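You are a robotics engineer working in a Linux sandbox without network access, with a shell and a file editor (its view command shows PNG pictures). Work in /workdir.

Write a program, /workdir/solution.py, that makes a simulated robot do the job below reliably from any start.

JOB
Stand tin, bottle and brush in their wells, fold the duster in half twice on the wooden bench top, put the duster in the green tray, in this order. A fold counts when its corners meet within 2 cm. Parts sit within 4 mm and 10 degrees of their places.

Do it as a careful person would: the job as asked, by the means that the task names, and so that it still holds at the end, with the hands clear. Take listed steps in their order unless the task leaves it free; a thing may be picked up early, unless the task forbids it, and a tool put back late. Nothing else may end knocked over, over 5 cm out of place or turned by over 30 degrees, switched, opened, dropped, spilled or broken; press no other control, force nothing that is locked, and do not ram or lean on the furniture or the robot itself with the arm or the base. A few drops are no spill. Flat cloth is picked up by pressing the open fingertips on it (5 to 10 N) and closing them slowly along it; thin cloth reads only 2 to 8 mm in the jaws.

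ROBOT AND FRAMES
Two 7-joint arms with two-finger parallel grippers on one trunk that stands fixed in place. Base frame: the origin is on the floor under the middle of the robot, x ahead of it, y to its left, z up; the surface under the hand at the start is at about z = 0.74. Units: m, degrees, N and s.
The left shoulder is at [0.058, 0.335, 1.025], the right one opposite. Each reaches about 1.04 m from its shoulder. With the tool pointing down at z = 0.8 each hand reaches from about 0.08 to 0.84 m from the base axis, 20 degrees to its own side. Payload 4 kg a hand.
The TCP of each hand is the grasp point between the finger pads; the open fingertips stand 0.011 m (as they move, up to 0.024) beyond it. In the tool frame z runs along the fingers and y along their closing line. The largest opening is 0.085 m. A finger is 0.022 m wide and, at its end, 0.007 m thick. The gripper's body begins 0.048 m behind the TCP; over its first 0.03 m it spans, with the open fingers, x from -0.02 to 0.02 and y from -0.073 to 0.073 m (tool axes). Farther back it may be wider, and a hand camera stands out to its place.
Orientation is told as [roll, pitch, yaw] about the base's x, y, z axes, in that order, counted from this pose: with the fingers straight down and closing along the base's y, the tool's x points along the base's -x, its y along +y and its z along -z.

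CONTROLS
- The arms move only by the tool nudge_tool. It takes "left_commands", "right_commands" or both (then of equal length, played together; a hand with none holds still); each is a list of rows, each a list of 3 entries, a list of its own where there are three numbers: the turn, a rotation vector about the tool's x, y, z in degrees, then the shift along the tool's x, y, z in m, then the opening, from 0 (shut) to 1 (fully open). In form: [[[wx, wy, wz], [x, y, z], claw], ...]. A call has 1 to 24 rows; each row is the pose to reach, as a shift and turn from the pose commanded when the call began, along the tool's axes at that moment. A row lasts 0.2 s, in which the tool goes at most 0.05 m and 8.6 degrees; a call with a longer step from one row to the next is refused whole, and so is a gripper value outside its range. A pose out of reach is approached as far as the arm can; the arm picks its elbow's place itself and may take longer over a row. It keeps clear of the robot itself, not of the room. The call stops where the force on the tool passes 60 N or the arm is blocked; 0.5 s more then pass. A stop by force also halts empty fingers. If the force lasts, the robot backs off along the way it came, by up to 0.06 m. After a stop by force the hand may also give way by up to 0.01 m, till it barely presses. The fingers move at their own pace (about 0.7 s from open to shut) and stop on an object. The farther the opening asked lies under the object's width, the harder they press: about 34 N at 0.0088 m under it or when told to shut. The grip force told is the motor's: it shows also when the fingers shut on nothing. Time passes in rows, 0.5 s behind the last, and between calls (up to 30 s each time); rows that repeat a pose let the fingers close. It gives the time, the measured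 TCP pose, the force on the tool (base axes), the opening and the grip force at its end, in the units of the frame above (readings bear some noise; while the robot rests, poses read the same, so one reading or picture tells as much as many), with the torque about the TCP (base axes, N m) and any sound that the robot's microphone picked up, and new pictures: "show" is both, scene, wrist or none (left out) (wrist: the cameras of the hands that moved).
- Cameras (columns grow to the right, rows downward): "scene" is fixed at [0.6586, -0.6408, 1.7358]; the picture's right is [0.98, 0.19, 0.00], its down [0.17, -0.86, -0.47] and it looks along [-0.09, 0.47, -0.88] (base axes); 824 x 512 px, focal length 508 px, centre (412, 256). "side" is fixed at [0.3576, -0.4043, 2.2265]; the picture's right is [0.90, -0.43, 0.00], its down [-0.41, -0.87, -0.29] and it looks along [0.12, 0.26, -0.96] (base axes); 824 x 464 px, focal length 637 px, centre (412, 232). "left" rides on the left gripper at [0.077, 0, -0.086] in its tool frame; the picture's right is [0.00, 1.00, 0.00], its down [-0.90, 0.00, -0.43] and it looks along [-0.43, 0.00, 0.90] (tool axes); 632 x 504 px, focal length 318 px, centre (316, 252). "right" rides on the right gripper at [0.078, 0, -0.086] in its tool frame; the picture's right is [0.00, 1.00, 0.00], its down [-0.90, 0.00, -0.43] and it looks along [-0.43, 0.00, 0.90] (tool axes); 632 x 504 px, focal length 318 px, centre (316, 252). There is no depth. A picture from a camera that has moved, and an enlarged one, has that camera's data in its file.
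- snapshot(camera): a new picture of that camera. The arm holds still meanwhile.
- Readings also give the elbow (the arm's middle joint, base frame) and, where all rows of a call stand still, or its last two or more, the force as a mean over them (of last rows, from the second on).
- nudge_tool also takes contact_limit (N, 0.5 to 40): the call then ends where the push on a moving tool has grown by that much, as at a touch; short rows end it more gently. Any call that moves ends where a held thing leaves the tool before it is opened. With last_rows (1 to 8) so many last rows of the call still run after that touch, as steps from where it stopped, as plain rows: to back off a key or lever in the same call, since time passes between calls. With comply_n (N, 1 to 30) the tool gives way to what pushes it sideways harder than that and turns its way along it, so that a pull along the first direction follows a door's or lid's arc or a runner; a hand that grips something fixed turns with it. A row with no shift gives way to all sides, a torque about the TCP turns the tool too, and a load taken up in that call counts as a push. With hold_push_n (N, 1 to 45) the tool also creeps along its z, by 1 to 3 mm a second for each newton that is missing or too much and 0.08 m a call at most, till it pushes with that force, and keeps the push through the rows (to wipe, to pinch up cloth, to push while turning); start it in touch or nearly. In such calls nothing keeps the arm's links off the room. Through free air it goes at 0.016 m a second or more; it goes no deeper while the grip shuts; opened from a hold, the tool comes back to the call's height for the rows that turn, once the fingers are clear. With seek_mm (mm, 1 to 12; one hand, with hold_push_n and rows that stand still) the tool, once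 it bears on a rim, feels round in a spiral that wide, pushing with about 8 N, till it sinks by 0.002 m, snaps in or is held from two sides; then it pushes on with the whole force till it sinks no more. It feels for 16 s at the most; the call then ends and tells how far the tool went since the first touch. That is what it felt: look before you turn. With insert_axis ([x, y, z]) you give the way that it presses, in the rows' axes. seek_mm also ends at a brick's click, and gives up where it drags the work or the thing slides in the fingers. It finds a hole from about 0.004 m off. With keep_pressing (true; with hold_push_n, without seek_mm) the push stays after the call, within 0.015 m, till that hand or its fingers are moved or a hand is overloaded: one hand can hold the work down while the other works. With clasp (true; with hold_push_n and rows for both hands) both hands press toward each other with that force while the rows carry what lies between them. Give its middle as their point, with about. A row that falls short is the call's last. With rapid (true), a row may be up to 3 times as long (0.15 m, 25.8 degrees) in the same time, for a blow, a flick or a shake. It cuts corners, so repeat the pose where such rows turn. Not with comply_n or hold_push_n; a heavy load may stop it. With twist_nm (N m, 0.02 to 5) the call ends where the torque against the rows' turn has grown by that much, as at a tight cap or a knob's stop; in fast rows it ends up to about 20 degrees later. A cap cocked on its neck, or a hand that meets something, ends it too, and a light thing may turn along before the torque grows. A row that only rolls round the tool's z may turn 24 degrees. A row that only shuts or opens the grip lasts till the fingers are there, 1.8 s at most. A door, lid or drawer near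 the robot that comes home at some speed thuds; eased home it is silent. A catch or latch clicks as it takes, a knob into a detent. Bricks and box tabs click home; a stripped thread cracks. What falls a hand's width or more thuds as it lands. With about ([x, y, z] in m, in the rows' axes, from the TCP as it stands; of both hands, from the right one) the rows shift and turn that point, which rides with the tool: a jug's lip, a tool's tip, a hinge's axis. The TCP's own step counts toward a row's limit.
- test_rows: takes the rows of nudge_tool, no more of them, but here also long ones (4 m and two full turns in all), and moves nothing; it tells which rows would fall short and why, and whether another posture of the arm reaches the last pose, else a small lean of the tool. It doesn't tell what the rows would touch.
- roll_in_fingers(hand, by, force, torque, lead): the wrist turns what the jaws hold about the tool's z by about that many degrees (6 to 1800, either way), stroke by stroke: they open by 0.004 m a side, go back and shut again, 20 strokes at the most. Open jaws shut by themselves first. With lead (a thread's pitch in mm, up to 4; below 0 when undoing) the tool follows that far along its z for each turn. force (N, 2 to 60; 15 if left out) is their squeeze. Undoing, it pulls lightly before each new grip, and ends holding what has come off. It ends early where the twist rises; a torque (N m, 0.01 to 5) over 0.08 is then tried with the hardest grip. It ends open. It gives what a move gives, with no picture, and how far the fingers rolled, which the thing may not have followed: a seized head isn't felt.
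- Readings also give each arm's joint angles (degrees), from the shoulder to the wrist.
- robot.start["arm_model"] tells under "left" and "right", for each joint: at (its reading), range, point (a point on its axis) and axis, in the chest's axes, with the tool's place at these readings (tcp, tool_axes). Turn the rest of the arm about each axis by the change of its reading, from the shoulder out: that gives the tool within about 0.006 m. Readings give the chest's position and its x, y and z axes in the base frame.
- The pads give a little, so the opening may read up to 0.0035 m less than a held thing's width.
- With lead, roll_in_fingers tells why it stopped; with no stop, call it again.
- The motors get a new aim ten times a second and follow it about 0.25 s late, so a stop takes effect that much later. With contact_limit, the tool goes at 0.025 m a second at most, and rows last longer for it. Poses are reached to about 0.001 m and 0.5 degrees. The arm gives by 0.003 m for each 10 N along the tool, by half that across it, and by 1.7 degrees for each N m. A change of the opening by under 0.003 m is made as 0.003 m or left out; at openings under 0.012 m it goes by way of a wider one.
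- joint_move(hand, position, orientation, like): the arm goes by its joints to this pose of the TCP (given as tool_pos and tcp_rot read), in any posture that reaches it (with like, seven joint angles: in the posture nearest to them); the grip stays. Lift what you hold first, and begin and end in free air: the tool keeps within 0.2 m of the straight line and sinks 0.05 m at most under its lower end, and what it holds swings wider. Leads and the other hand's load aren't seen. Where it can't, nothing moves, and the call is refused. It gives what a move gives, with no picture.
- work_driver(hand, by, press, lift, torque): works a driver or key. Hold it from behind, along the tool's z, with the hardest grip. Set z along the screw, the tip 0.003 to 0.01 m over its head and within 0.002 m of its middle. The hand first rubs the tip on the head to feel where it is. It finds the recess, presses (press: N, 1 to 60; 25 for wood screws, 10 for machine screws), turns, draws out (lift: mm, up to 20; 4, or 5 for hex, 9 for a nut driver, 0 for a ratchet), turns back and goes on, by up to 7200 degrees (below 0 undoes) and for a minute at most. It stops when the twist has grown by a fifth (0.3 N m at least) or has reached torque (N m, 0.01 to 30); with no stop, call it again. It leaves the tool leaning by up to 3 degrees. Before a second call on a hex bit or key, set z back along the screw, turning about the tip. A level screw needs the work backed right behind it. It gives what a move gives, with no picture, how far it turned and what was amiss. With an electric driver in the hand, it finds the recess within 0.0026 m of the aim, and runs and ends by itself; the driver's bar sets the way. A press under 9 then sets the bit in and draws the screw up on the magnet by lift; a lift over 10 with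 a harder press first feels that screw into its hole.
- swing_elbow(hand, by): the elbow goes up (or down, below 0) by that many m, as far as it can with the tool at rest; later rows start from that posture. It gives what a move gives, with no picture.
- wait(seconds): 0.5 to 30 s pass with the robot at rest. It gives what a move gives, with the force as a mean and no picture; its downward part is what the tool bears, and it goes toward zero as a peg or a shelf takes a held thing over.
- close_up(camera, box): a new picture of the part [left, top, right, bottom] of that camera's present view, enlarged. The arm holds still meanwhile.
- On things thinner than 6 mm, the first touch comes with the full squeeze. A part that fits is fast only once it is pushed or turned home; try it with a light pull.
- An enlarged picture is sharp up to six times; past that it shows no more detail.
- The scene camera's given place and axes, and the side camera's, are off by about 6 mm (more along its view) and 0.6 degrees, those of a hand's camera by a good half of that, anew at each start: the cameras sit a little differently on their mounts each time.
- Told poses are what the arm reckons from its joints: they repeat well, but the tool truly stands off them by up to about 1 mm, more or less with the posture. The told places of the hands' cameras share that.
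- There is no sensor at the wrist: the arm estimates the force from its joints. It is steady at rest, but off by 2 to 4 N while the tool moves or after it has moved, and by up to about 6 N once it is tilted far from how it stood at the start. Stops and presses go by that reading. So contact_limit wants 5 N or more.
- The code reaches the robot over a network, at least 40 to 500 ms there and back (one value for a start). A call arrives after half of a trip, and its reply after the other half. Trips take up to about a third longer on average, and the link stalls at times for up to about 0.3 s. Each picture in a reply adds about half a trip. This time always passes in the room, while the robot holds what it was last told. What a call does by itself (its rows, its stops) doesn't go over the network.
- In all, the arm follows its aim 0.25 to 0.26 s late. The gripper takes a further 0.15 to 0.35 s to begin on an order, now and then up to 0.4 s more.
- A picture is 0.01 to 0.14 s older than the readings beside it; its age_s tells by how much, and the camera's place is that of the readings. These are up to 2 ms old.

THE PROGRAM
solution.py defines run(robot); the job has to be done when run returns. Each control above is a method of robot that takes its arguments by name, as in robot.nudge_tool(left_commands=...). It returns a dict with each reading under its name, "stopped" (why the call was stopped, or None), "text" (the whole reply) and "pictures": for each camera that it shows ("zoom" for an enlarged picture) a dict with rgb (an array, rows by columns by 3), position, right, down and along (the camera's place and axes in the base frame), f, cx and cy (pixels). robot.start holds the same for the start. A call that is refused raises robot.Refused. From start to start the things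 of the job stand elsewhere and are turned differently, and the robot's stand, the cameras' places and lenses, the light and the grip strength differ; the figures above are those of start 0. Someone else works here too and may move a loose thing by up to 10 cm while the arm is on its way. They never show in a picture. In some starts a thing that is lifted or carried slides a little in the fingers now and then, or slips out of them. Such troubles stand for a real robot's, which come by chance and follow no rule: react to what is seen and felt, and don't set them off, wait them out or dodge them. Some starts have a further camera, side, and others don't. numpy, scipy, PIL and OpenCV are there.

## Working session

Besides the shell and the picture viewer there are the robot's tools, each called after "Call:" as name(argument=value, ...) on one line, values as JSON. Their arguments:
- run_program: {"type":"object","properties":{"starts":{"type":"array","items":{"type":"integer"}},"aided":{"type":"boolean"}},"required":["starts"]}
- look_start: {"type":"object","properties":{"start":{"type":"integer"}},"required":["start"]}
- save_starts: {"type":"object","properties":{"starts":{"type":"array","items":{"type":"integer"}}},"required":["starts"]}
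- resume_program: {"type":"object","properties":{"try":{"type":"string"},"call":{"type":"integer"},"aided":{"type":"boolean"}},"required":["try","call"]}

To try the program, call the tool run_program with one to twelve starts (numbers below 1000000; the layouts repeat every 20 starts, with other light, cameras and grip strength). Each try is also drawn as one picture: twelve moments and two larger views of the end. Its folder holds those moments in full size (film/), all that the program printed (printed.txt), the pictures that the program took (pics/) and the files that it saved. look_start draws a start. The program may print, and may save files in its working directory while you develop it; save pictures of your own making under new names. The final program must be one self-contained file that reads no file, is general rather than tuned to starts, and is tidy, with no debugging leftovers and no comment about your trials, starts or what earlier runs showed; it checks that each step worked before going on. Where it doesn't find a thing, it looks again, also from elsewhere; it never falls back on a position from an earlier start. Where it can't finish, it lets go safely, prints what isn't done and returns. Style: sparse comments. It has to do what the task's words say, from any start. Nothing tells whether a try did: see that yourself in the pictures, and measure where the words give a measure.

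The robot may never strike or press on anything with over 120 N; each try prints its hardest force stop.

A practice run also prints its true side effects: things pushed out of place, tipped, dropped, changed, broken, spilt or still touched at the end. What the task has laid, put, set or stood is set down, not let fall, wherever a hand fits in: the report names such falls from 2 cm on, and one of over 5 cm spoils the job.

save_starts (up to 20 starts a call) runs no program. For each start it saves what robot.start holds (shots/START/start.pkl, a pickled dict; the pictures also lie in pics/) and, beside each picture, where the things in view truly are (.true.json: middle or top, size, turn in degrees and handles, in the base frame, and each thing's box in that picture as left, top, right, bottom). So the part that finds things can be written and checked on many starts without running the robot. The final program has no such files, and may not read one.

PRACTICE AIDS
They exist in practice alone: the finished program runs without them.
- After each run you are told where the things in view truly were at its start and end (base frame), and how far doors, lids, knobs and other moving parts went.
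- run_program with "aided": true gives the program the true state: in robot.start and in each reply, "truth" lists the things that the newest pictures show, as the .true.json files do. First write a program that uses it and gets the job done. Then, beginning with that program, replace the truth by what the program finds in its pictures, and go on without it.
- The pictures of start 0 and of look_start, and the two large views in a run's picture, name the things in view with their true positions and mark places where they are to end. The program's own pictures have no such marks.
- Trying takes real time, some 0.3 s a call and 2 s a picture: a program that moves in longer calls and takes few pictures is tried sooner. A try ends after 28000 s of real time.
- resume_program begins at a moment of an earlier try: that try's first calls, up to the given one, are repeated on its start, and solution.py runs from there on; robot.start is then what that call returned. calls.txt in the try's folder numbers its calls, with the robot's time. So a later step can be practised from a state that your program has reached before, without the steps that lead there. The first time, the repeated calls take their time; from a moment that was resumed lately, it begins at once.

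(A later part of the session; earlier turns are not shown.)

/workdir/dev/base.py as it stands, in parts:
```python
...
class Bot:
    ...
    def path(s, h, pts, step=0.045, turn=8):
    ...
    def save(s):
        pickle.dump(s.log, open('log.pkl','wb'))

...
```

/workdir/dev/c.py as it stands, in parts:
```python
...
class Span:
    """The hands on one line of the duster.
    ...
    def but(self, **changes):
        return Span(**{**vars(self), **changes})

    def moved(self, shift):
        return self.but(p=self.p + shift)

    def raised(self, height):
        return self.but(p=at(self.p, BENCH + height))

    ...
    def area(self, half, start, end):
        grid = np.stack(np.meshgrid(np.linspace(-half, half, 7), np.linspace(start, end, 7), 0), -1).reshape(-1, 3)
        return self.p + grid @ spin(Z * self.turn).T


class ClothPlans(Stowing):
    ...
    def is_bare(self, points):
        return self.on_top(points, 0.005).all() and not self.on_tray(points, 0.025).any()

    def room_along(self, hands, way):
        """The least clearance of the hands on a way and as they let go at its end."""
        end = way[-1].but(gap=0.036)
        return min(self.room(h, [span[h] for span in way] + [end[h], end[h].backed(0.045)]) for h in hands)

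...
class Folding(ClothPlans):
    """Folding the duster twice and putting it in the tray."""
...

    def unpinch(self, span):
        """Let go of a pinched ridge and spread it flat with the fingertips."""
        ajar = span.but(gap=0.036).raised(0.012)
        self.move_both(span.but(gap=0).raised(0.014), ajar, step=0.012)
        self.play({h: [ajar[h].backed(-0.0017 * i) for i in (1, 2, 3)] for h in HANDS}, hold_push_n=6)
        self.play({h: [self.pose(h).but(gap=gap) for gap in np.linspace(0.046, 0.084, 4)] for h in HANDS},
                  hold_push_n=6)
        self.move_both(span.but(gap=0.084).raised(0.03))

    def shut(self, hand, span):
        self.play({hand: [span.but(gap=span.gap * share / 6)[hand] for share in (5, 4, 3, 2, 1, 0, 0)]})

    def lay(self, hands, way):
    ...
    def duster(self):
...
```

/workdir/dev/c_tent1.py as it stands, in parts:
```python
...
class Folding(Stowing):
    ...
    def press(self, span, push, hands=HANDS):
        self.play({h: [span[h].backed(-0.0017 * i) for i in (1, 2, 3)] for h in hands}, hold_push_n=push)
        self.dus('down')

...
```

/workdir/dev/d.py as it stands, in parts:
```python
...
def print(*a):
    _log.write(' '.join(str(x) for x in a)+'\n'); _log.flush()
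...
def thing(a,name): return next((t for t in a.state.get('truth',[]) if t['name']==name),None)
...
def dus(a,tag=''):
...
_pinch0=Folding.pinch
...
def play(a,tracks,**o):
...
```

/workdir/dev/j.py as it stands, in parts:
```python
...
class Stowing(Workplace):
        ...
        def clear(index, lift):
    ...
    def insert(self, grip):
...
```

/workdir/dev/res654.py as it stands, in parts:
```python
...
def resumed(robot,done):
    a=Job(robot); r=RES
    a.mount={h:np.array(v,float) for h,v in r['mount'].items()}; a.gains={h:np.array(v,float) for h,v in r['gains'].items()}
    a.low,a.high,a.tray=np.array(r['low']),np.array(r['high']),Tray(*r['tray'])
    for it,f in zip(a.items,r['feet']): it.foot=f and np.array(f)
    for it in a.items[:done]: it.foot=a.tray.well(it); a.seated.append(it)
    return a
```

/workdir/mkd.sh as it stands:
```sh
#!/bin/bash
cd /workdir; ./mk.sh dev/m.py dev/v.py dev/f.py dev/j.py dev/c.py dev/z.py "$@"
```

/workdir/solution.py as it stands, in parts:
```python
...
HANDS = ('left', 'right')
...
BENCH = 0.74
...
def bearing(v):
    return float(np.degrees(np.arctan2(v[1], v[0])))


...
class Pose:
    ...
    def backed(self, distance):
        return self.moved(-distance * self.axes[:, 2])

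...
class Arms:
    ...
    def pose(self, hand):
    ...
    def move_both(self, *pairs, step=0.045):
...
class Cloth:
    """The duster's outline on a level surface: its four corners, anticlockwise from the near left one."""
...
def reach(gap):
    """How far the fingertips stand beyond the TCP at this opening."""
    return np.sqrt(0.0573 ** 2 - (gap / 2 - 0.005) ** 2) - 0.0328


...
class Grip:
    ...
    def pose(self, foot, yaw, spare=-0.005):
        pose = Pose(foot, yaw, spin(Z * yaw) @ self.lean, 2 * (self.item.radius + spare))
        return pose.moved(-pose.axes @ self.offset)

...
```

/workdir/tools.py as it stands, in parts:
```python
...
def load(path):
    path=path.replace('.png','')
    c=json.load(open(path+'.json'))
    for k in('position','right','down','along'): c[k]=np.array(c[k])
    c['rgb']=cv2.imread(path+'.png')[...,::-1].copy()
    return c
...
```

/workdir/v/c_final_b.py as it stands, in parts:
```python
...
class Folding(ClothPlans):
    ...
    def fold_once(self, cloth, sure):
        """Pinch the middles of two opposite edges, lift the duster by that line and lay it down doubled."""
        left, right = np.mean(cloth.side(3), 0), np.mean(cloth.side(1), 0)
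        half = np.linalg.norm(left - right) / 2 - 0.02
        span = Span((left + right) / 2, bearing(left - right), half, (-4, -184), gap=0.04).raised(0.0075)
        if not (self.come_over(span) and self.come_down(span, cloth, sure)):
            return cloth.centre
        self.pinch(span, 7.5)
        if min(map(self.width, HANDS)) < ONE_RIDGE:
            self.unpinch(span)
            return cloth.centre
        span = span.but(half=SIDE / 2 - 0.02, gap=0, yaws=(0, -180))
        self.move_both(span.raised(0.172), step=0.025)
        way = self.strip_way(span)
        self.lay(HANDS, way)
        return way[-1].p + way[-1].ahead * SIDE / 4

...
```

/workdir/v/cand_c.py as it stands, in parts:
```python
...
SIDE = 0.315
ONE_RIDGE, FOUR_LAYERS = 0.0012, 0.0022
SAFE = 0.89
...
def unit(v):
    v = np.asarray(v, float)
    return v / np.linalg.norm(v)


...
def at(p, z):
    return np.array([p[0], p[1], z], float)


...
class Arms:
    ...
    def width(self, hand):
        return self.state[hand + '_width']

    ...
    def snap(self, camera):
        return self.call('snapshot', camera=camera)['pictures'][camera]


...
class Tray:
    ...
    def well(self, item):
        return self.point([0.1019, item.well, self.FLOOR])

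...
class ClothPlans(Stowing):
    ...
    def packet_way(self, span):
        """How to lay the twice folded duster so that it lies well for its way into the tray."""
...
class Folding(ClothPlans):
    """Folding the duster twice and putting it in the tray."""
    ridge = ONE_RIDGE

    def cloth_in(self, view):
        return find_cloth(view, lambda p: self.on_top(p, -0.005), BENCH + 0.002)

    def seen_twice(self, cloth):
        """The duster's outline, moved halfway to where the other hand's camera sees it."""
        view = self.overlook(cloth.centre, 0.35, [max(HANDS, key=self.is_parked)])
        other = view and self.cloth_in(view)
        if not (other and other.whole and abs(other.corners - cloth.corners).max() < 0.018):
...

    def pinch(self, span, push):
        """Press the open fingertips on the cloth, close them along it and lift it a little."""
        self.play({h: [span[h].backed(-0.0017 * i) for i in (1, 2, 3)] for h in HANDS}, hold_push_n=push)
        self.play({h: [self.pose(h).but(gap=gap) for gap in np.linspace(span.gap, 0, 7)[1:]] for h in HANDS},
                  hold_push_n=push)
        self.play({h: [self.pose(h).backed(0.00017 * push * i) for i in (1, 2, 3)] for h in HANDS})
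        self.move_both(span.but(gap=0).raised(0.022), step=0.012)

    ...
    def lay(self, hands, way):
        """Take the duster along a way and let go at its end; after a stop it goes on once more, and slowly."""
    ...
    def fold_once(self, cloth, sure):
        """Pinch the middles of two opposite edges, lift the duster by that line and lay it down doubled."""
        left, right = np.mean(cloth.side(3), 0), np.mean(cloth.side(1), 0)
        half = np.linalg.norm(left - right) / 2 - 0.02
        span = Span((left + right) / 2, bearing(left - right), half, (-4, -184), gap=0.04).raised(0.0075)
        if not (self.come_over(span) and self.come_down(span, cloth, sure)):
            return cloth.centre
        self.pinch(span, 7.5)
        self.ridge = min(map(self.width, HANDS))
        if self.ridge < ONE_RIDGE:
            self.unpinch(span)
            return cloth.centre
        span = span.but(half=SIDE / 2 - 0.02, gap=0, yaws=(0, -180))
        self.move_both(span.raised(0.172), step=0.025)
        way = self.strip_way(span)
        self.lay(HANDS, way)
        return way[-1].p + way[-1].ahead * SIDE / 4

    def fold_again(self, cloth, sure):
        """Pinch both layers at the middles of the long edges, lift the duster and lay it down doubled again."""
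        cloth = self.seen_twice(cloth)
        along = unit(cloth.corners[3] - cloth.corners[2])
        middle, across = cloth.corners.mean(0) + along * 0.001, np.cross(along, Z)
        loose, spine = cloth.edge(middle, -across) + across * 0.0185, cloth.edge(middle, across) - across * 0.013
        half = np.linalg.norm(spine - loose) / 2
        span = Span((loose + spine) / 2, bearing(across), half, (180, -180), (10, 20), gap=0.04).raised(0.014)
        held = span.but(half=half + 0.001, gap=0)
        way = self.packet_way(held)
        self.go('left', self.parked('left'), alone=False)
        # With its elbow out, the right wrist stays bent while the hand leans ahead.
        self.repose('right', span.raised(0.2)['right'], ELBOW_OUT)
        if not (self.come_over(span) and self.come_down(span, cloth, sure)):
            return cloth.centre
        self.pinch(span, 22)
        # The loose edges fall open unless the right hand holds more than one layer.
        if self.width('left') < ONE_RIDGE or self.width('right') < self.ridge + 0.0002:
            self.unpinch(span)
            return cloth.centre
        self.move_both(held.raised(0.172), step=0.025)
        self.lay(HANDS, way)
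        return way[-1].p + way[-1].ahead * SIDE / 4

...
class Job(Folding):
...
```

View /tmp/m654.png

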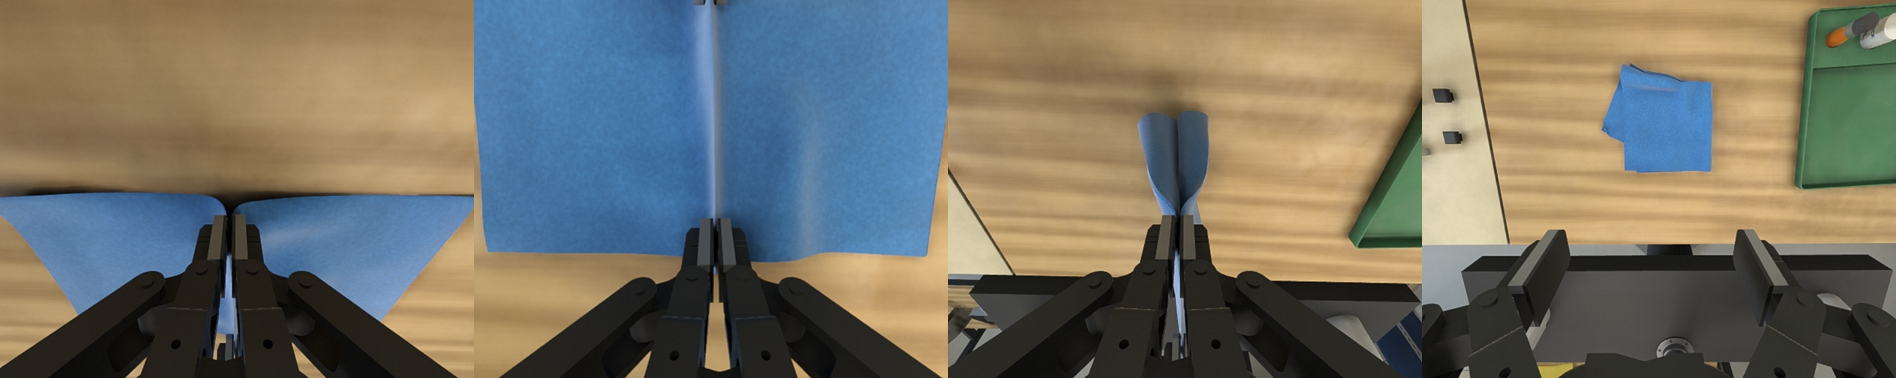

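```bash
cd /workdir && cp dev/c.py dev/c_candc.py && python3 - <<'E'
s=open('dev/c.py').read()
a=s.index('    def unpinch(self, span):'); b=s.index('    def shut(self, hand, span):')
new='''    def unpinch(self, span):
        """Let go of a pinched ridge, press on the cloth well beside it and draw the cloth flat."""
        self.move_both(span.but(gap=0).raised(0.014), span.raised(0.014), span.raised(0.05), step=0.012)
        ways = [[span.but(gap=0.02).moved(span.ahead * side * far) for far in np.linspace(0.1, 0.16, 7)]
                for side in (1, -1)]
        way = max(ways, key=lambda w: min(self.room_along(HANDS, w), 0.01) + self.is_bare(w[-1].area(span.half, -0.05, 0.05)))
        self.move_both(way[0].raised(0.05), way[0])
        self.play({h: [way[0][h].backed(-0.0017 * i) for i in (1, 2, 3)] for h in HANDS}, hold_push_n=8)
        self.play({h: [self.pose(h).moved(s.p - way[0].p) for s in way[1:]] for h in HANDS}, hold_push_n=8)
        self.move_both(way[-1].raised(0.05), step=0.012)

'''
open('dev/c.py','w').write(s[:a]+new+s[b:])
E
cat > dev/x654.py <<'E'
def held(robot):
    a=resumed(robot,3); a.ridge=0.0024
    l,r=(a.pose(h).backed(-reach(0)).p for h in HANDS)
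    return a,Span((l+r)/2,bearing(l-r),np.linalg.norm((l-r)[:2])/2,(180,-180),(10,20),gap=0.04).raised(0.014)
Folding.put_away=lambda a,c,s: 1/0
def run(robot):
    try:
        a,span=held(robot)
        a.unpinch(span)
        a.cloth=Cloth(span.area(0.08,-0.15,0.15),BENCH,True)
        a.duster(); print('end')
    except Exception: print(traceback.format_exc()[-150:])
E
./mkd.sh dev/d.py dev/res654.py dev/x654.py; grep -n "def play" -A32 solution.py | head -60; grep -n "def move_both" -A14 solution.py
```

```text
126:    def play(self, tracks, **options):
127-        """Run rows for one hand or both, in as many calls as it takes; gives why they were stopped, if they were."""
128-        count = max(map(len, tracks.values()))
129-        tracks = {h: rows + rows[-1:] * (count - len(rows)) for h, rows in tracks.items()}
130-        for first in range(0, count, 22):
131-            lead = max(len(self.trace(self.pose(h), [rows[first]], 0.048, 8.3)) for h, rows in tracks.items())
132-            if lead > 3:
133-                return 'the arm fell short'
134-            part = {h: [self.pose(h).toward(rows[first], i / lead) for i in range(1, lead)] + rows[first:first + 22]
135-                    for h, rows in tracks.items()}
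136-            commands = {h + '_commands': self.commands(h, rows) for h, rows in part.items()}
137-            self.gap.update({h: rows[-1].gap for h, rows in part.items()})
138-            stopped = self.call('nudge_tool', **commands, **options)['stopped']
139-            if stopped:
140-                return stopped
141-        return None
142-
143-    def move(self, hand, *poses, step=0.045, turn=8.0, **options):
144-        return self.play({hand: self.trace(self.pose(hand), poses, step, turn)}, **options)
145-
146-    def move_both(self, *pairs, step=0.045):
147-        tracks = {h: [] for h in HANDS}
148-        last = {h: self.pose(h) for h in HANDS}
149-        for pair in pairs:
150-            count = max(len(self.trace(last[h], [pair[h]], step)) for h in HANDS)
151-            for h in HANDS:
152-                tracks[h] += [last[h].toward(pair[h], (i + 1) / count) for i in range(count)]
153-            last = pair
154-        return self.play(tracks)
155-
156-    def snap(self, camera):
157-        return self.call('snapshot', camera=camera)['pictures'][camera]
158-
--
1470:def play(a,tracks,**o):
1471-    if a.state['time']>480: raise SystemError('too long')
1472-    r=_play(a,tracks,**o)
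1473-    for h,rows in tracks.items():
1474-        e=np.linalg.norm(a.pose(h).p-rows[-1].p); ang=np.degrees(Rotation.from_matrix(a.pose(h).axes.T@rows[-1].axes).magnitude())
1475-        txt=' '.join(l for l in a.state['text'].split('\n') if not l.startswith(('left_','right_','time','chest')) and 'allow a turn' not in l)
1476-        if not o and (r or e>0.012 or ang>2.5 or 'out of reach' in txt):
1477-            print('OFF',T(a),h,round(e*1000),round(ang),np.round(rows[-1].p*1000),round(rows[-1].yaw),np.round(rows[-1].lean[:2]),np.round(a.state[h+'_joint angles']).astype(int),str(r)[:60],txt[:130])
1478-    return r
1479-Arms.play=play
1480-_run=run
1481-def run(robot):
1482-    try: _run(robot); print('end')
1483-    except Exception: print(traceback.format_exc())
1484-
1485-after(Folding,'seen_twice',lambda a,r,c: print('twice',(r.corners-c.corners).mean(0)[:2]*1000))
1486-after(Stowing,'roll_aside',lambda a,r,*p: print(T(a),'ROLLED'))
1487-
1488-RES= {'mount': {'left': [0]*6, 'right': [0]*6}, 'gains': {'left': [1,1,1], 'right': [1,1,1]}, 'low': [0.226, -0.499], 'high': [0.698, 0.349], 'tray': [0.498, -0.318, 3], 'feet': [None, None, None]}
1489-def resumed(robot,done):
1490-    a=Job(robot); r=RES
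1491-    a.mount={h:np.array(v,float) for h,v in r['mount'].items()}; a.gains={h:np.array(v,float) for h,v in r['gains'].items()}
1492-    a.low,a.high,a.tray=np.array(r['low']),np.array(r['high']),Tray(*r['tray'])
1493-    for it,f in zip(a.items,r['feet']): it.foot=f and np.array(f)
1494-    for it in a.items[:done]: it.foot=a.tray.well(it); a.seated.append(it)
1495-    return a
146:    def move_both(self, *pairs, step=0.045):
147-        tracks = {h: [] for h in HANDS}
148-        last = {h: self.pose(h) for h in HANDS}
149-        for pair in pairs:
150-            count = max(len(self.trace(last[h], [pair[h]], step)) for h in HANDS)
151-            for h in HANDS:
152-                tracks[h] += [last[h].toward(pair[h], (i + 1) / count) for i in range(count)]
153-            last = pair
154-        return self.play(tracks)
155-
156-    def snap(self, camera):
157-        return self.call('snapshot', camera=camera)['pictures'][camera]
158-
159-
160-class View:
```

Call:
resume_program(try="runs/074_start654", call=117, aided=true)

```text
start 654: the program ran to its end; ended at 297 s after 30 calls; force stops 0; side effects: none; picture: runs/076_start654/film.png
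truly, at the start (base frame, m): green tray middle [0.497, -0.319, 0.752], turned 3.0 degrees; polish tin middle [0.57, 0.221, 0.758], turned 159.0 degrees; oil bottle middle [0.461, 0.241, 0.789], turned 170.0 degrees; track brush middle [0.637, 0.117, 0.783], turned 143.0 degrees; duster middle [0.42, 0.019, 0.742], its own corners [[0.246, 0.16, 0.741], [0.278, -0.152, 0.741], [0.594, -0.118, 0.742], [0.56, 0.178, 0.741]], 98% lying open; wooden bench top top [0.462, -0.075, 0.74], turned 90.0 degrees; green tray top [0.457, -0.321, 0.744], turned 3.0 degrees; guide block middle [0.515, 0.405, 0.751], turned -90.0 degrees; guide block middle [0.445, 0.405, 0.751], turned -90.0 degrees; sash stile middle [0.515, 0.48, 0.8], turned -180.0 degrees; rivet carton middle [0.46, -0.56, 0.748], turned 0.0 degrees; sash roller middle [0.42, 0.49, 0.758], turned -90.0 degrees; sash stile middle [0.515, 0.565, 0.8], turned -180.0 degrees; roller carton middle [0.325, -0.56, 0.75], turned 0.0 degrees
truly, at the end (base frame, m): green tray middle [0.498, -0.318, 0.752], turned 3.0 degrees; polish tin middle [0.603, -0.374, 0.762], turned 177.0 degrees; oil bottle middle [0.6, -0.302, 0.793], turned 168.0 degrees; track brush middle [0.596, -0.243, 0.787], turned 50.0 degrees; duster middle [0.46, 0.027, 0.745], its own corners [[0.39, 0.108, 0.747], [0.383, 0.091, 0.741], [0.392, 0.11, 0.742], [0.396, 0.095, 0.745]], 26% lying open; wooden bench top top [0.462, -0.075, 0.74], turned 90.0 degrees; green tray top [0.458, -0.321, 0.744], turned 3.0 degrees; roller carton middle [0.325, -0.56, 0.75], turned 0.0 degrees; rivet carton middle [0.46, -0.56, 0.748], turned 0.0 degrees; brown card box inner wall middle [0.415, -0.671, 0.741], turned to -0.0 degrees (shut 90.0, open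 0.0); brown card box wall top middle [0.415, -0.7, 0.741], turned to -0.0 degrees (shut 90.0, open 0.0); brown card box right front ear middle [0.302, -0.731, 0.741], turned to -0.0 degrees (shut 90.0, open 0.0); brown card box front wall middle [0.415, -0.73, 0.741], turned to -0.0 degrees (shut 90.0, open 0.0); brown card box left front ear middle [0.528, -0.731, 0.741], turned to -0.0 degrees (shut 90.0, open 0.0); brown card box right side middle [0.302, -0.848, 0.741], turned to 0.0 degrees (shut 90.0, open 0.0); brown card box middle [0.415, -0.848, 0.741], turned -180.0 degrees
truly, parts that move: brown card box inner wall turns from 90 (shut) to 0 (open) degrees: -0 at the start, -0 to -0 on the way, -0 at the end; brown card box wall top turns from 90 (shut) to 0 (open) degrees: -0 at the start, -0 to -0 on the way, -0 at the end; brown card box right front ear turns from 90 (shut) to 0 (open) degrees: -0 at the start, -0 to -0 on the way, -0 at the end; brown card box front wall turns from 90 (shut) to 0 (open) degrees: -0 at the start, -0 to -0 on the way, -0 at the end; brown card box left front ear turns from 90 (shut) to 0 (open) degrees: -0 at the start, -0 to -0 on the way, -0 at the end; brown card box left side turns from 90 (shut) to 0 (open) degrees: 0 at the start, 0 to 0 on the way, 0 at the end; brown card box right side turns from 90 (shut) to 0 (open) degrees: 0 at the start, 0 to 0 on the way, 0 at the end
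```

```bash
cd /workdir; cp v/cand_c.py solution.py; cat > mont.py <<'E'
from PIL import Image
import glob,sys
d=sorted(glob.glob('runs/*'))[-1] if len(sys.argv)<2 else sys.argv[1]
print(d); print(open(d+'/log.txt').read())
fs=[f for f in sorted(glob.glob(d+'/pics/*.png'))][-12:]
W=4
im=Image.new('RGB',(W*380,((len(fs)+W-1)//W)*303))
for i,f in enumerate(fs):
    im.paste(Image.open(f).convert('RGB').resize((380,303)),((i%W)*380,(i//W)*303))
im.save('/tmp/m.png')
E
python3 mont.py
```

```text
runs/076_start654
234s UNPINCH w19.2/20.3 top8 0-3(-6 2 1) 1-2(-1 3 2) len 315 316
241s seen [158.4 316.9] 0.98 yaw-1 folds 1 top8 0-3(-6 2 1) 1-2(-1 3 2) len 315 316
twice [ 2.1 -3.3]
259s spread 33 43 -47 95 59 62 -105
aim left in 17.6 right in 15.3 top 18.8 along 4.4/2.0
277s pinch w3.2/2.8 top34 0-3(-5 1 1) 1-2(0 2 2) len 278 279
287s laid (460 -40 0) w3.5/2.8 top27 MAX 20 0-3(-7 13 1) 1-2(-9 -18 -1) 3-2(4 -15 4)
296s seen [159.  162.8] 0.96 yaw-2 folds 2 top20 MAX 21 0-3(-6 13 2) 1-2(-9 -19 -1) 3-2(4 -15 3)
olution.py", line 1500, in <lambda>
    Folding.put_away=lambda a,c,s: 1/0
                                   ~^~
ZeroDivisionError: division by zero
```

View /tmp/m.png

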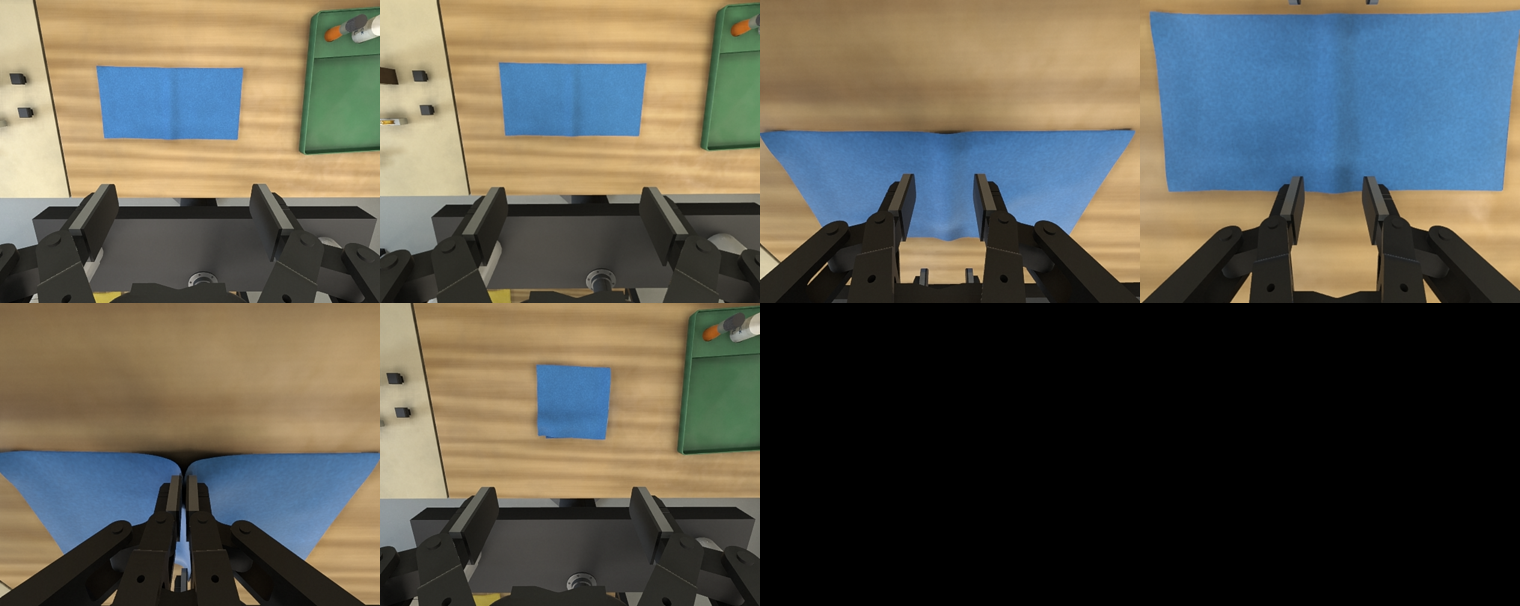

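```bash
cd /workdir && sed -i "s/\['time'\]>480/['time']>900/" dev/d.py && cat > dev/x654b.py <<'E'
def held(robot):
    a=resumed(robot,3); a.ridge=0.0024
    l,r=(a.pose(h).backed(-reach(0)).p for h in HANDS)
    return a,Span((l+r)/2,bearing(l-r),np.linalg.norm((l-r)[:2])/2,(180,-180),(10,20),gap=0.04).raised(0.014)
def run(robot):
    try:
        a,span=held(robot)
        for push,gap,al in ((32,.04,.002),(22,.04,.002),(22,.048,.002),(32,.04,-.002),(22,.04,-.002),(22,.048,-.002)):
            a.is_bare=lambda p: float(abs(p[:,1].mean()-0.04)<0.16)
            a.unpinch(span)
            a.snap('right'); t=thing(a,'duster')
            C=np.array(t['own_corners']); u=unit(at(C[3]-C[2],0)); acr=np.cross(u,Z); b=C[2:].mean(0)+u*al
            loose,spine=b+acr*.016,b+acr*(SIDE/2-.0175)
            span=Span((loose+spine)/2,bearing(acr),np.linalg.norm(spine-loose)/2,(180,-180),(10,20),gap=gap).raised(0.014)
            a.move_both(span.raised(0.05),span)
            print('PUSH',push,gap,al,span.p*1000)
            _pinch0(a,span,push); dus(a,'pinch')
    except Exception: print(traceback.format_exc()[-350:])
E
./mkd.sh dev/d.py dev/res654.py dev/x654b.py
```

```text
(no output)
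```

Call:
resume_program(try="runs/074_start654", call=117, aided=true)

```text
start 654: the program ran to its end; ended at 385 s after 66 calls; force stops 0; side effects: duster is still touched; picture: runs/077_start654/film.png
truly, at the start (base frame, m): green tray middle [0.497, -0.319, 0.752], turned 3.0 degrees; polish tin middle [0.57, 0.221, 0.758], turned 159.0 degrees; oil bottle middle [0.461, 0.241, 0.789], turned 170.0 degrees; track brush middle [0.637, 0.117, 0.783], turned 143.0 degrees; duster middle [0.42, 0.019, 0.742], its own corners [[0.246, 0.16, 0.741], [0.278, -0.152, 0.741], [0.594, -0.118, 0.742], [0.56, 0.178, 0.741]], 98% lying open; wooden bench top top [0.462, -0.075, 0.74], turned 90.0 degrees; green tray top [0.457, -0.321, 0.744], turned 3.0 degrees; guide block middle [0.515, 0.405, 0.751], turned -90.0 degrees; guide block middle [0.445, 0.405, 0.751], turned -90.0 degrees; sash stile middle [0.515, 0.48, 0.8], turned -180.0 degrees; rivet carton middle [0.46, -0.56, 0.748], turned 0.0 degrees; sash roller middle [0.42, 0.49, 0.758], turned -90.0 degrees; sash stile middle [0.515, 0.565, 0.8], turned -180.0 degrees; roller carton middle [0.325, -0.56, 0.75], turned 0.0 degrees
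truly, at the end (base frame, m): green tray middle [0.498, -0.318, 0.752], turned 3.0 degrees; polish tin middle [0.603, -0.374, 0.762], turned 177.0 degrees; oil bottle middle [0.6, -0.302, 0.793], turned 168.0 degrees; track brush middle [0.596, -0.243, 0.787], turned 50.0 degrees; duster middle [0.479, 0.049, 0.746], its own corners [[0.394, 0.17, 0.741], [0.392, -0.062, 0.743], [0.396, -0.078, 0.741], [0.426, 0.196, 0.741]], 44% lying open; wooden bench top top [0.462, -0.075, 0.74], turned 90.0 degrees; green tray top [0.458, -0.321, 0.744], turned 3.0 degrees; guide block middle [0.445, 0.405, 0.751], turned -90.0 degrees; guide block middle [0.515, 0.405, 0.751], turned -90.0 degrees; sash roller middle [0.42, 0.49, 0.758], turned -90.0 degrees; sash stile middle [0.515, 0.48, 0.8], turned -180.0 degrees
```

```bash
cd /workdir; cp v/cand_c.py solution.py; python3 mont.py
```

```text
runs/077_start654
233s UNPINCH w19.9/20.3 top9 0-3(-6 0 1) 1-2(0 2 2) len 315 317
PUSH 32 0.04 0.002 [473.5   2.8 754. ]
OFF 251s left 17 1 [543.  -6. 783.] 177 [-8. -0.] [ 39  59  14  64 -18  67 -19] None 
OFF 251s right 16 0 [408.  13. 783.] -183 [21. -0.] [  32   47  -33  111   75   42 -122] None 
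252s pinch w5.9/2.4 top30 0-3(-16 -5 0) 1-2(-4 9 2) len 278 293
262s UNPINCH w19.6/19.9 top17 0-3(-15 -5 0) 1-2(-2 10 2) len 300 316
PUSH 22 0.04 0.002 [473.5  48.6 754. ]
278s pinch w5.9/3.5 top39 0-3(-20 -10 0) 1-2(-2 11 2) len 249 272
288s UNPINCH w19.6/19.6 top22 0-3(-20 -10 0) 1-2(-2 10 2) len 294 316
PUSH 22 0.048 0.002 [470.6  11.4 754. ]
304s pinch w3.5/3.5 top42 0-3(-21 -12 0) 1-2(0 11 2) len 247 273
314s UNPINCH w20.3/20.3 top25 0-3(-17 -11 0) 1-2(-1 10 2) len 290 313
PUSH 32 0.04 -0.002 [479.8  52.6 754. ]
OFF 329s left 16 1 [549.  40. 783.] 171 [-8.  1.] [ 33  57   8  68 -11  64 -13] None 
OFF 329s right 16 1 [418.  72. 783.] -189 [20. -2.] [  41   50  -27   99   62   44 -117] None 
332s pinch w2.1/3.5 top38 0-3(-18 -13 0) 1-2(-2 14 2) len 250 278
342s UNPINCH w19.9/19.9 top27 0-3(-19 -12 0) 1-2(-3 16 1) len 287 317
PUSH 22 0.04 -0.002 [476.6   7.1 754. ]
360s pinch w2.1/3.5 top44 0-3(-19 -13 0) 1-2(-1 14 2) len 249 278
369s UNPINCH w19.9/19.9 top27 0-3(-18 -14 0) 1-2(-2 16 2) len 282 314
PUSH 22 0.048 -0.002 [484.6  48.1 754. ]
385s pinch w3.8/3.5 top46 0-3(-32 -26 0) 1-2(-4 16 2) len 232 276
```

```bash
cd /workdir && cat > dev/x654b.py <<'E'
def held(robot):
    a=resumed(robot,3); a.ridge=0.0024
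    l,r=(a.pose(h).backed(-reach(0)).p for h in HANDS)
    return a,Span((l+r)/2,bearing(l-r),np.linalg.norm((l-r)[:2])/2,(180,-180),(10,20),gap=0.04).raised(0.014)
def run(robot):
    try:
        a,span=held(robot)
        for push,gap,al in ((16,.04,.002),(19,.04,.002)):
            a.is_bare=lambda p: float(abs(p[:,1].mean()-0.04)<0.16)
            a.unpinch(span)
            a.snap('right'); t=thing(a,'duster')
            C=np.array(t['own_corners']); u=unit(at(C[3]-C[2],0)); acr=np.cross(u,Z); b=C[2:].mean(0)+u*al
            loose,spine=b+acr*.016,b+acr*(SIDE/2-.0175)
            span=Span((loose+spine)/2,bearing(acr),np.linalg.norm(spine-loose)/2,(180,-180),(10,20),gap=gap).raised(0.014)
            a.move_both(span.raised(0.05),span)
            print('PUSH',push,gap,al,span.p*1000)
            _pinch0(a,span,push); dus(a,'pinch')
        del a.is_bare
        h=span.but(half=span.half+0.001,gap=0)
        way=a.packet_way(h)
        a.move_both(h.raised(0.172),step=0.025)
        a.lay(HANDS,way); a.snap('left'); dus(a,'end')
    except Exception: print(traceback.format_exc()[-350:])
E
./mkd.sh dev/d.py dev/res654.py dev/x654b.py
```

```text
(no output)
```

Call:
resume_program(try="runs/074_start654", call=117, aided=true)

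```text
start 654: the program ran to its end; ended at 293 s after 28 calls; force stops 0; side effects: none; picture: runs/078_start654/film.png
truly, at the start (base frame, m): green tray middle [0.497, -0.319, 0.752], turned 3.0 degrees; polish tin middle [0.57, 0.221, 0.758], turned 159.0 degrees; oil bottle middle [0.461, 0.241, 0.789], turned 170.0 degrees; track brush middle [0.637, 0.117, 0.783], turned 143.0 degrees; duster middle [0.42, 0.019, 0.742], its own corners [[0.246, 0.16, 0.741], [0.278, -0.152, 0.741], [0.594, -0.118, 0.742], [0.56, 0.178, 0.741]], 98% lying open; wooden bench top top [0.462, -0.075, 0.74], turned 90.0 degrees; green tray top [0.457, -0.321, 0.744], turned 3.0 degrees; guide block middle [0.515, 0.405, 0.751], turned -90.0 degrees; guide block middle [0.445, 0.405, 0.751], turned -90.0 degrees; sash stile middle [0.515, 0.48, 0.8], turned -180.0 degrees; rivet carton middle [0.46, -0.56, 0.748], turned 0.0 degrees; sash roller middle [0.42, 0.49, 0.758], turned -90.0 degrees; sash stile middle [0.515, 0.565, 0.8], turned -180.0 degrees; roller carton middle [0.325, -0.56, 0.75], turned 0.0 degrees
truly, at the end (base frame, m): green tray middle [0.498, -0.318, 0.752], turned 3.0 degrees; polish tin middle [0.603, -0.374, 0.762], turned 177.0 degrees; oil bottle middle [0.6, -0.302, 0.793], turned 168.0 degrees; track brush middle [0.596, -0.243, 0.787], turned 50.0 degrees; duster middle [0.46, 0.026, 0.744], its own corners [[0.384, 0.105, 0.746], [0.387, 0.094, 0.741], [0.389, 0.106, 0.742], [0.393, 0.108, 0.744]], 27% lying open; wooden bench top top [0.462, -0.075, 0.74], turned 90.0 degrees; green tray top [0.458, -0.321, 0.744], turned 3.0 degrees
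```

```bash
cd /workdir; cp v/cand_c.py solution.py; python3 mont.py
```

```text
runs/078_start654
233s UNPINCH w19.9/20.3 top9 0-3(-7 0 1) 1-2(0 3 2) len 315 318
PUSH 16 0.04 0.002 [473.5   1.8 754. ]
252s pinch w3.2/2.4 top34 0-3(-8 -1 2) 1-2(0 2 2) len 279 283
262s UNPINCH w19.9/19.9 top13 0-3(-9 -1 1) 1-2(0 3 2) len 311 316
PUSH 19 0.04 0.002 [475.7  43.6 754. ]
278s pinch w3.2/3.5 top34 0-3(-7 -2 1) 1-2(0 2 2) len 277 282
288s laid (460 -40 0) w3.5/3.5 top26 MAX 15 0-3(-10 -2 2) 1-2(-1 -11 -1) 3-2(5 2 2)
292s end w36.4/35.7 top16 MAX 16 0-3(-9 -3 2) 1-2(-2 -12 -1) 3-2(4 2 2)
```

```bash
cd /workdir && python3 - <<'E'
import re,glob
s=open('dev/c.py').read()
a=s.index('    def unpinch(self, span):'); b=s.index('    def shut(self, hand, span):')
new='''    def unpinch(self, span):
        """Let go of a pinched ridge, press on the cloth well beside it and draw the cloth flat."""
        def merit(way):
            bare = self.is_bare(way[-1].area(span.half, -0.05, 0.05))
            return min(self.room_along(HANDS, way), 0.01) + 0.008 * bare - 0.001 * abs(way[-1].p[1] - 0.04)

        self.move_both(span.but(gap=0).raised(0.014), span.raised(0.014), span.raised(0.05), step=0.012)
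        way = max(([span.but(gap=0.02).moved(span.ahead * side * far) for far in np.linspace(0.1, 0.16, 7)]
                   for side in (1, -1)), key=merit)
        if merit(way) > -0.005 and not self.move_both(way[0].raised(0.05), way[0]):
            self.press(way[0], 8)
            self.play({h: [self.pose(h).moved(s.p - way[0].p) for s in way[1:]] for h in HANDS}, hold_push_n=8)
            self.move_both(way[-1].raised(0.05), step=0.012)

'''
s=s[:a]+new+s[b:]
def rep(o,n):
    global s
    assert s.count(o)==1,o
    s=s.replace(o,n)
rep('''    def pinch(self, span, push):
        """Press the open fingertips on the cloth, close them along it and lift it a little."""
        self.play({h: [span[h].backed(-0.0017 * i) for i in (1, 2, 3)] for h in HANDS}, hold_push_n=push)
''','''    def press(self, span, push):
        self.play({h: [span[h].backed(-0.0017 * i) for i in (1, 2, 3)] for h in HANDS}, hold_push_n=push)

    def pinch(self, span, push):
        """Press the open fingertips on the cloth, close them along it and lift it a little."""
        self.press(span, push)
''')
rep("    ridge = ONE_RIDGE\n","    strip_push = 22\n")
rep('''        self.ridge = min(map(self.width, HANDS))
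        if self.ridge < ONE_RIDGE:
''','''        if min(map(self.width, HANDS)) < ONE_RIDGE:
''')
rep("self.pinch(span, 22)","self.pinch(span, self.strip_push)")
rep('''self.width('right') < self.ridge + 0.0002:
''','''self.width('right') < TWO_RIDGES:
            self.strip_push = 19
''')
open('dev/c.py','w').write(s)
for f in ['dev/m.py','dev/v.py','dev/f.py','dev/j.py','dev/c.py']:
    t=open(f).read()
    if 'ONE_RIDGE, FOUR_LAYERS = 0.0012, 0.0022' in t:
        open(f,'w').write(t.replace('ONE_RIDGE, FOUR_LAYERS = 0.0012, 0.0022','ONE_RIDGE, TWO_RIDGES, FOUR_LAYERS = 0.0012, 0.003, 0.0022')); print(f)
E
./mkd.sh; cp solution.py v/cand_d.py; diff v/cand_c.py solution.py; awk 'length>120' solution.py; grep -n "def press\|self\.press\b" solution.py; python3 -m pyflakes solution.py 2>/dev/null
cat > /tmp/t.py <<'E'
import sys,pickle,glob
sys.path.insert(0,'/workdir')
import numpy as np, solution as S
class R:
    Refused=Exception
    start=pickle.load(open(sorted(glob.glob('/workdir/shots/*/start.pkl'))[0],'rb'))
a=S.Job(R()); a.low,a.high,a.tray=np.array([0.226,-0.499]),np.array([0.698,0.349]),S.Tray(0.498,-0.318,3)
for it in a.items: it.foot=a.tray.well(it); a.seated.append(it)
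log=[]
a.move_both=lambda *p,**k: log.append(np.round(p[-1].p,3)) ; a.play=lambda t,**k: log.append(k)
for y in (0,0.04,0.08,0.12):
    log.clear(); a.unpinch(S.Span([0.473,y,0],0,0.063,(180,-180),(10,20),gap=0.04).raised(0.014)); print(y,log)
log.clear(); a.unpinch(S.Span([0.42,0.02,0],96,0.14,(-4,-184),gap=0.04).raised(0.0075)); print(log)
E
python3 /tmp/t.py
```

```text
dev/m.py
18c18
< ONE_RIDGE, FOUR_LAYERS = 0.0012, 0.0022
---
> ONE_RIDGE, TWO_RIDGES, FOUR_LAYERS = 0.0012, 0.003, 0.0022
1211c1211
<     ridge = ONE_RIDGE
---
>     strip_push = 22
1251a1252,1254
>     def press(self, span, push):
>         self.play({h: [span[h].backed(-0.0017 * i) for i in (1, 2, 3)] for h in HANDS}, hold_push_n=push)
> 
1254c1257
<         self.play({h: [span[h].backed(-0.0017 * i) for i in (1, 2, 3)] for h in HANDS}, hold_push_n=push)
---
>         self.press(span, push)
1261,1267c1264,1275
<         """Let go of a pinched ridge and spread it flat with the fingertips."""
<         ajar = span.but(gap=0.036).raised(0.012)
<         self.move_both(span.but(gap=0).raised(0.014), ajar, step=0.012)
<         self.play({h: [ajar[h].backed(-0.0017 * i) for i in (1, 2, 3)] for h in HANDS}, hold_push_n=6)
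<         self.play({h: [self.pose(h).but(gap=gap) for gap in np.linspace(0.046, 0.084, 4)] for h in HANDS},
<                   hold_push_n=6)
<         self.move_both(span.but(gap=0.084).raised(0.03))
---
>         """Let go of a pinched ridge, press on the cloth well beside it and draw the cloth flat."""
>         def merit(way):
>             bare = self.is_bare(way[-1].area(span.half, -0.05, 0.05))
>             return min(self.room_along(HANDS, way), 0.01) + 0.008 * bare - 0.001 * abs(way[-1].p[1] - 0.04)
> 
>         self.move_both(span.but(gap=0).raised(0.014), span.raised(0.014), span.raised(0.05), step=0.012)
>         way = max(([span.but(gap=0.02).moved(span.ahead * side * far) for far in np.linspace(0.1, 0.16, 7)]
>                    for side in (1, -1)), key=merit)
>         if merit(way) > -0.005 and not self.move_both(way[0].raised(0.05), way[0]):
>             self.press(way[0], 8)
>             self.play({h: [self.pose(h).moved(s.p - way[0].p) for s in way[1:]] for h in HANDS}, hold_push_n=8)
>             self.move_both(way[-1].raised(0.05), step=0.012)
1299,1300c1307
<         self.ridge = min(map(self.width, HANDS))
<         if self.ridge < ONE_RIDGE:
---
>         if min(map(self.width, HANDS)) < ONE_RIDGE:
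1324c1331
<         self.pinch(span, 22)
---
>         self.pinch(span, self.strip_push)
1326c1333,1334
<         if self.width('left') < ONE_RIDGE or self.width('right') < self.ridge + 0.0002:
---
>         if self.width('left') < ONE_RIDGE or self.width('right') < TWO_RIDGES:
>             self.strip_push = 19
1252:    def press(self, span, push):
1257:        self.press(span, push)
1273:            self.press(way[0], 8)
0 [array([0.473, 0.   , 0.79 ]), array([0.473, 0.1  , 0.754]), {'hold_push_n': 8}, {'hold_push_n': 8}, array([0.473, 0.16 , 0.79 ])]
0.04 [array([0.473, 0.04 , 0.79 ]), array([0.473, 0.14 , 0.754]), {'hold_push_n': 8}, {'hold_push_n': 8}, array([0.473, 0.2  , 0.79 ])]
0.08 [array([0.473, 0.08 , 0.79 ]), array([ 0.473, -0.02 ,  0.754]), {'hold_push_n': 8}, {'hold_push_n': 8}, array([ 0.473, -0.08 ,  0.79 ])]
0.12 [array([0.473, 0.12 , 0.79 ]), array([0.473, 0.02 , 0.754]), {'hold_push_n': 8}, {'hold_push_n': 8}, array([ 0.473, -0.04 ,  0.79 ])]
[array([0.42, 0.02, 0.79]), array([0.519, 0.03 , 0.747]), {'hold_push_n': 8}, {'hold_push_n': 8}, array([0.579, 0.037, 0.79 ])]
```

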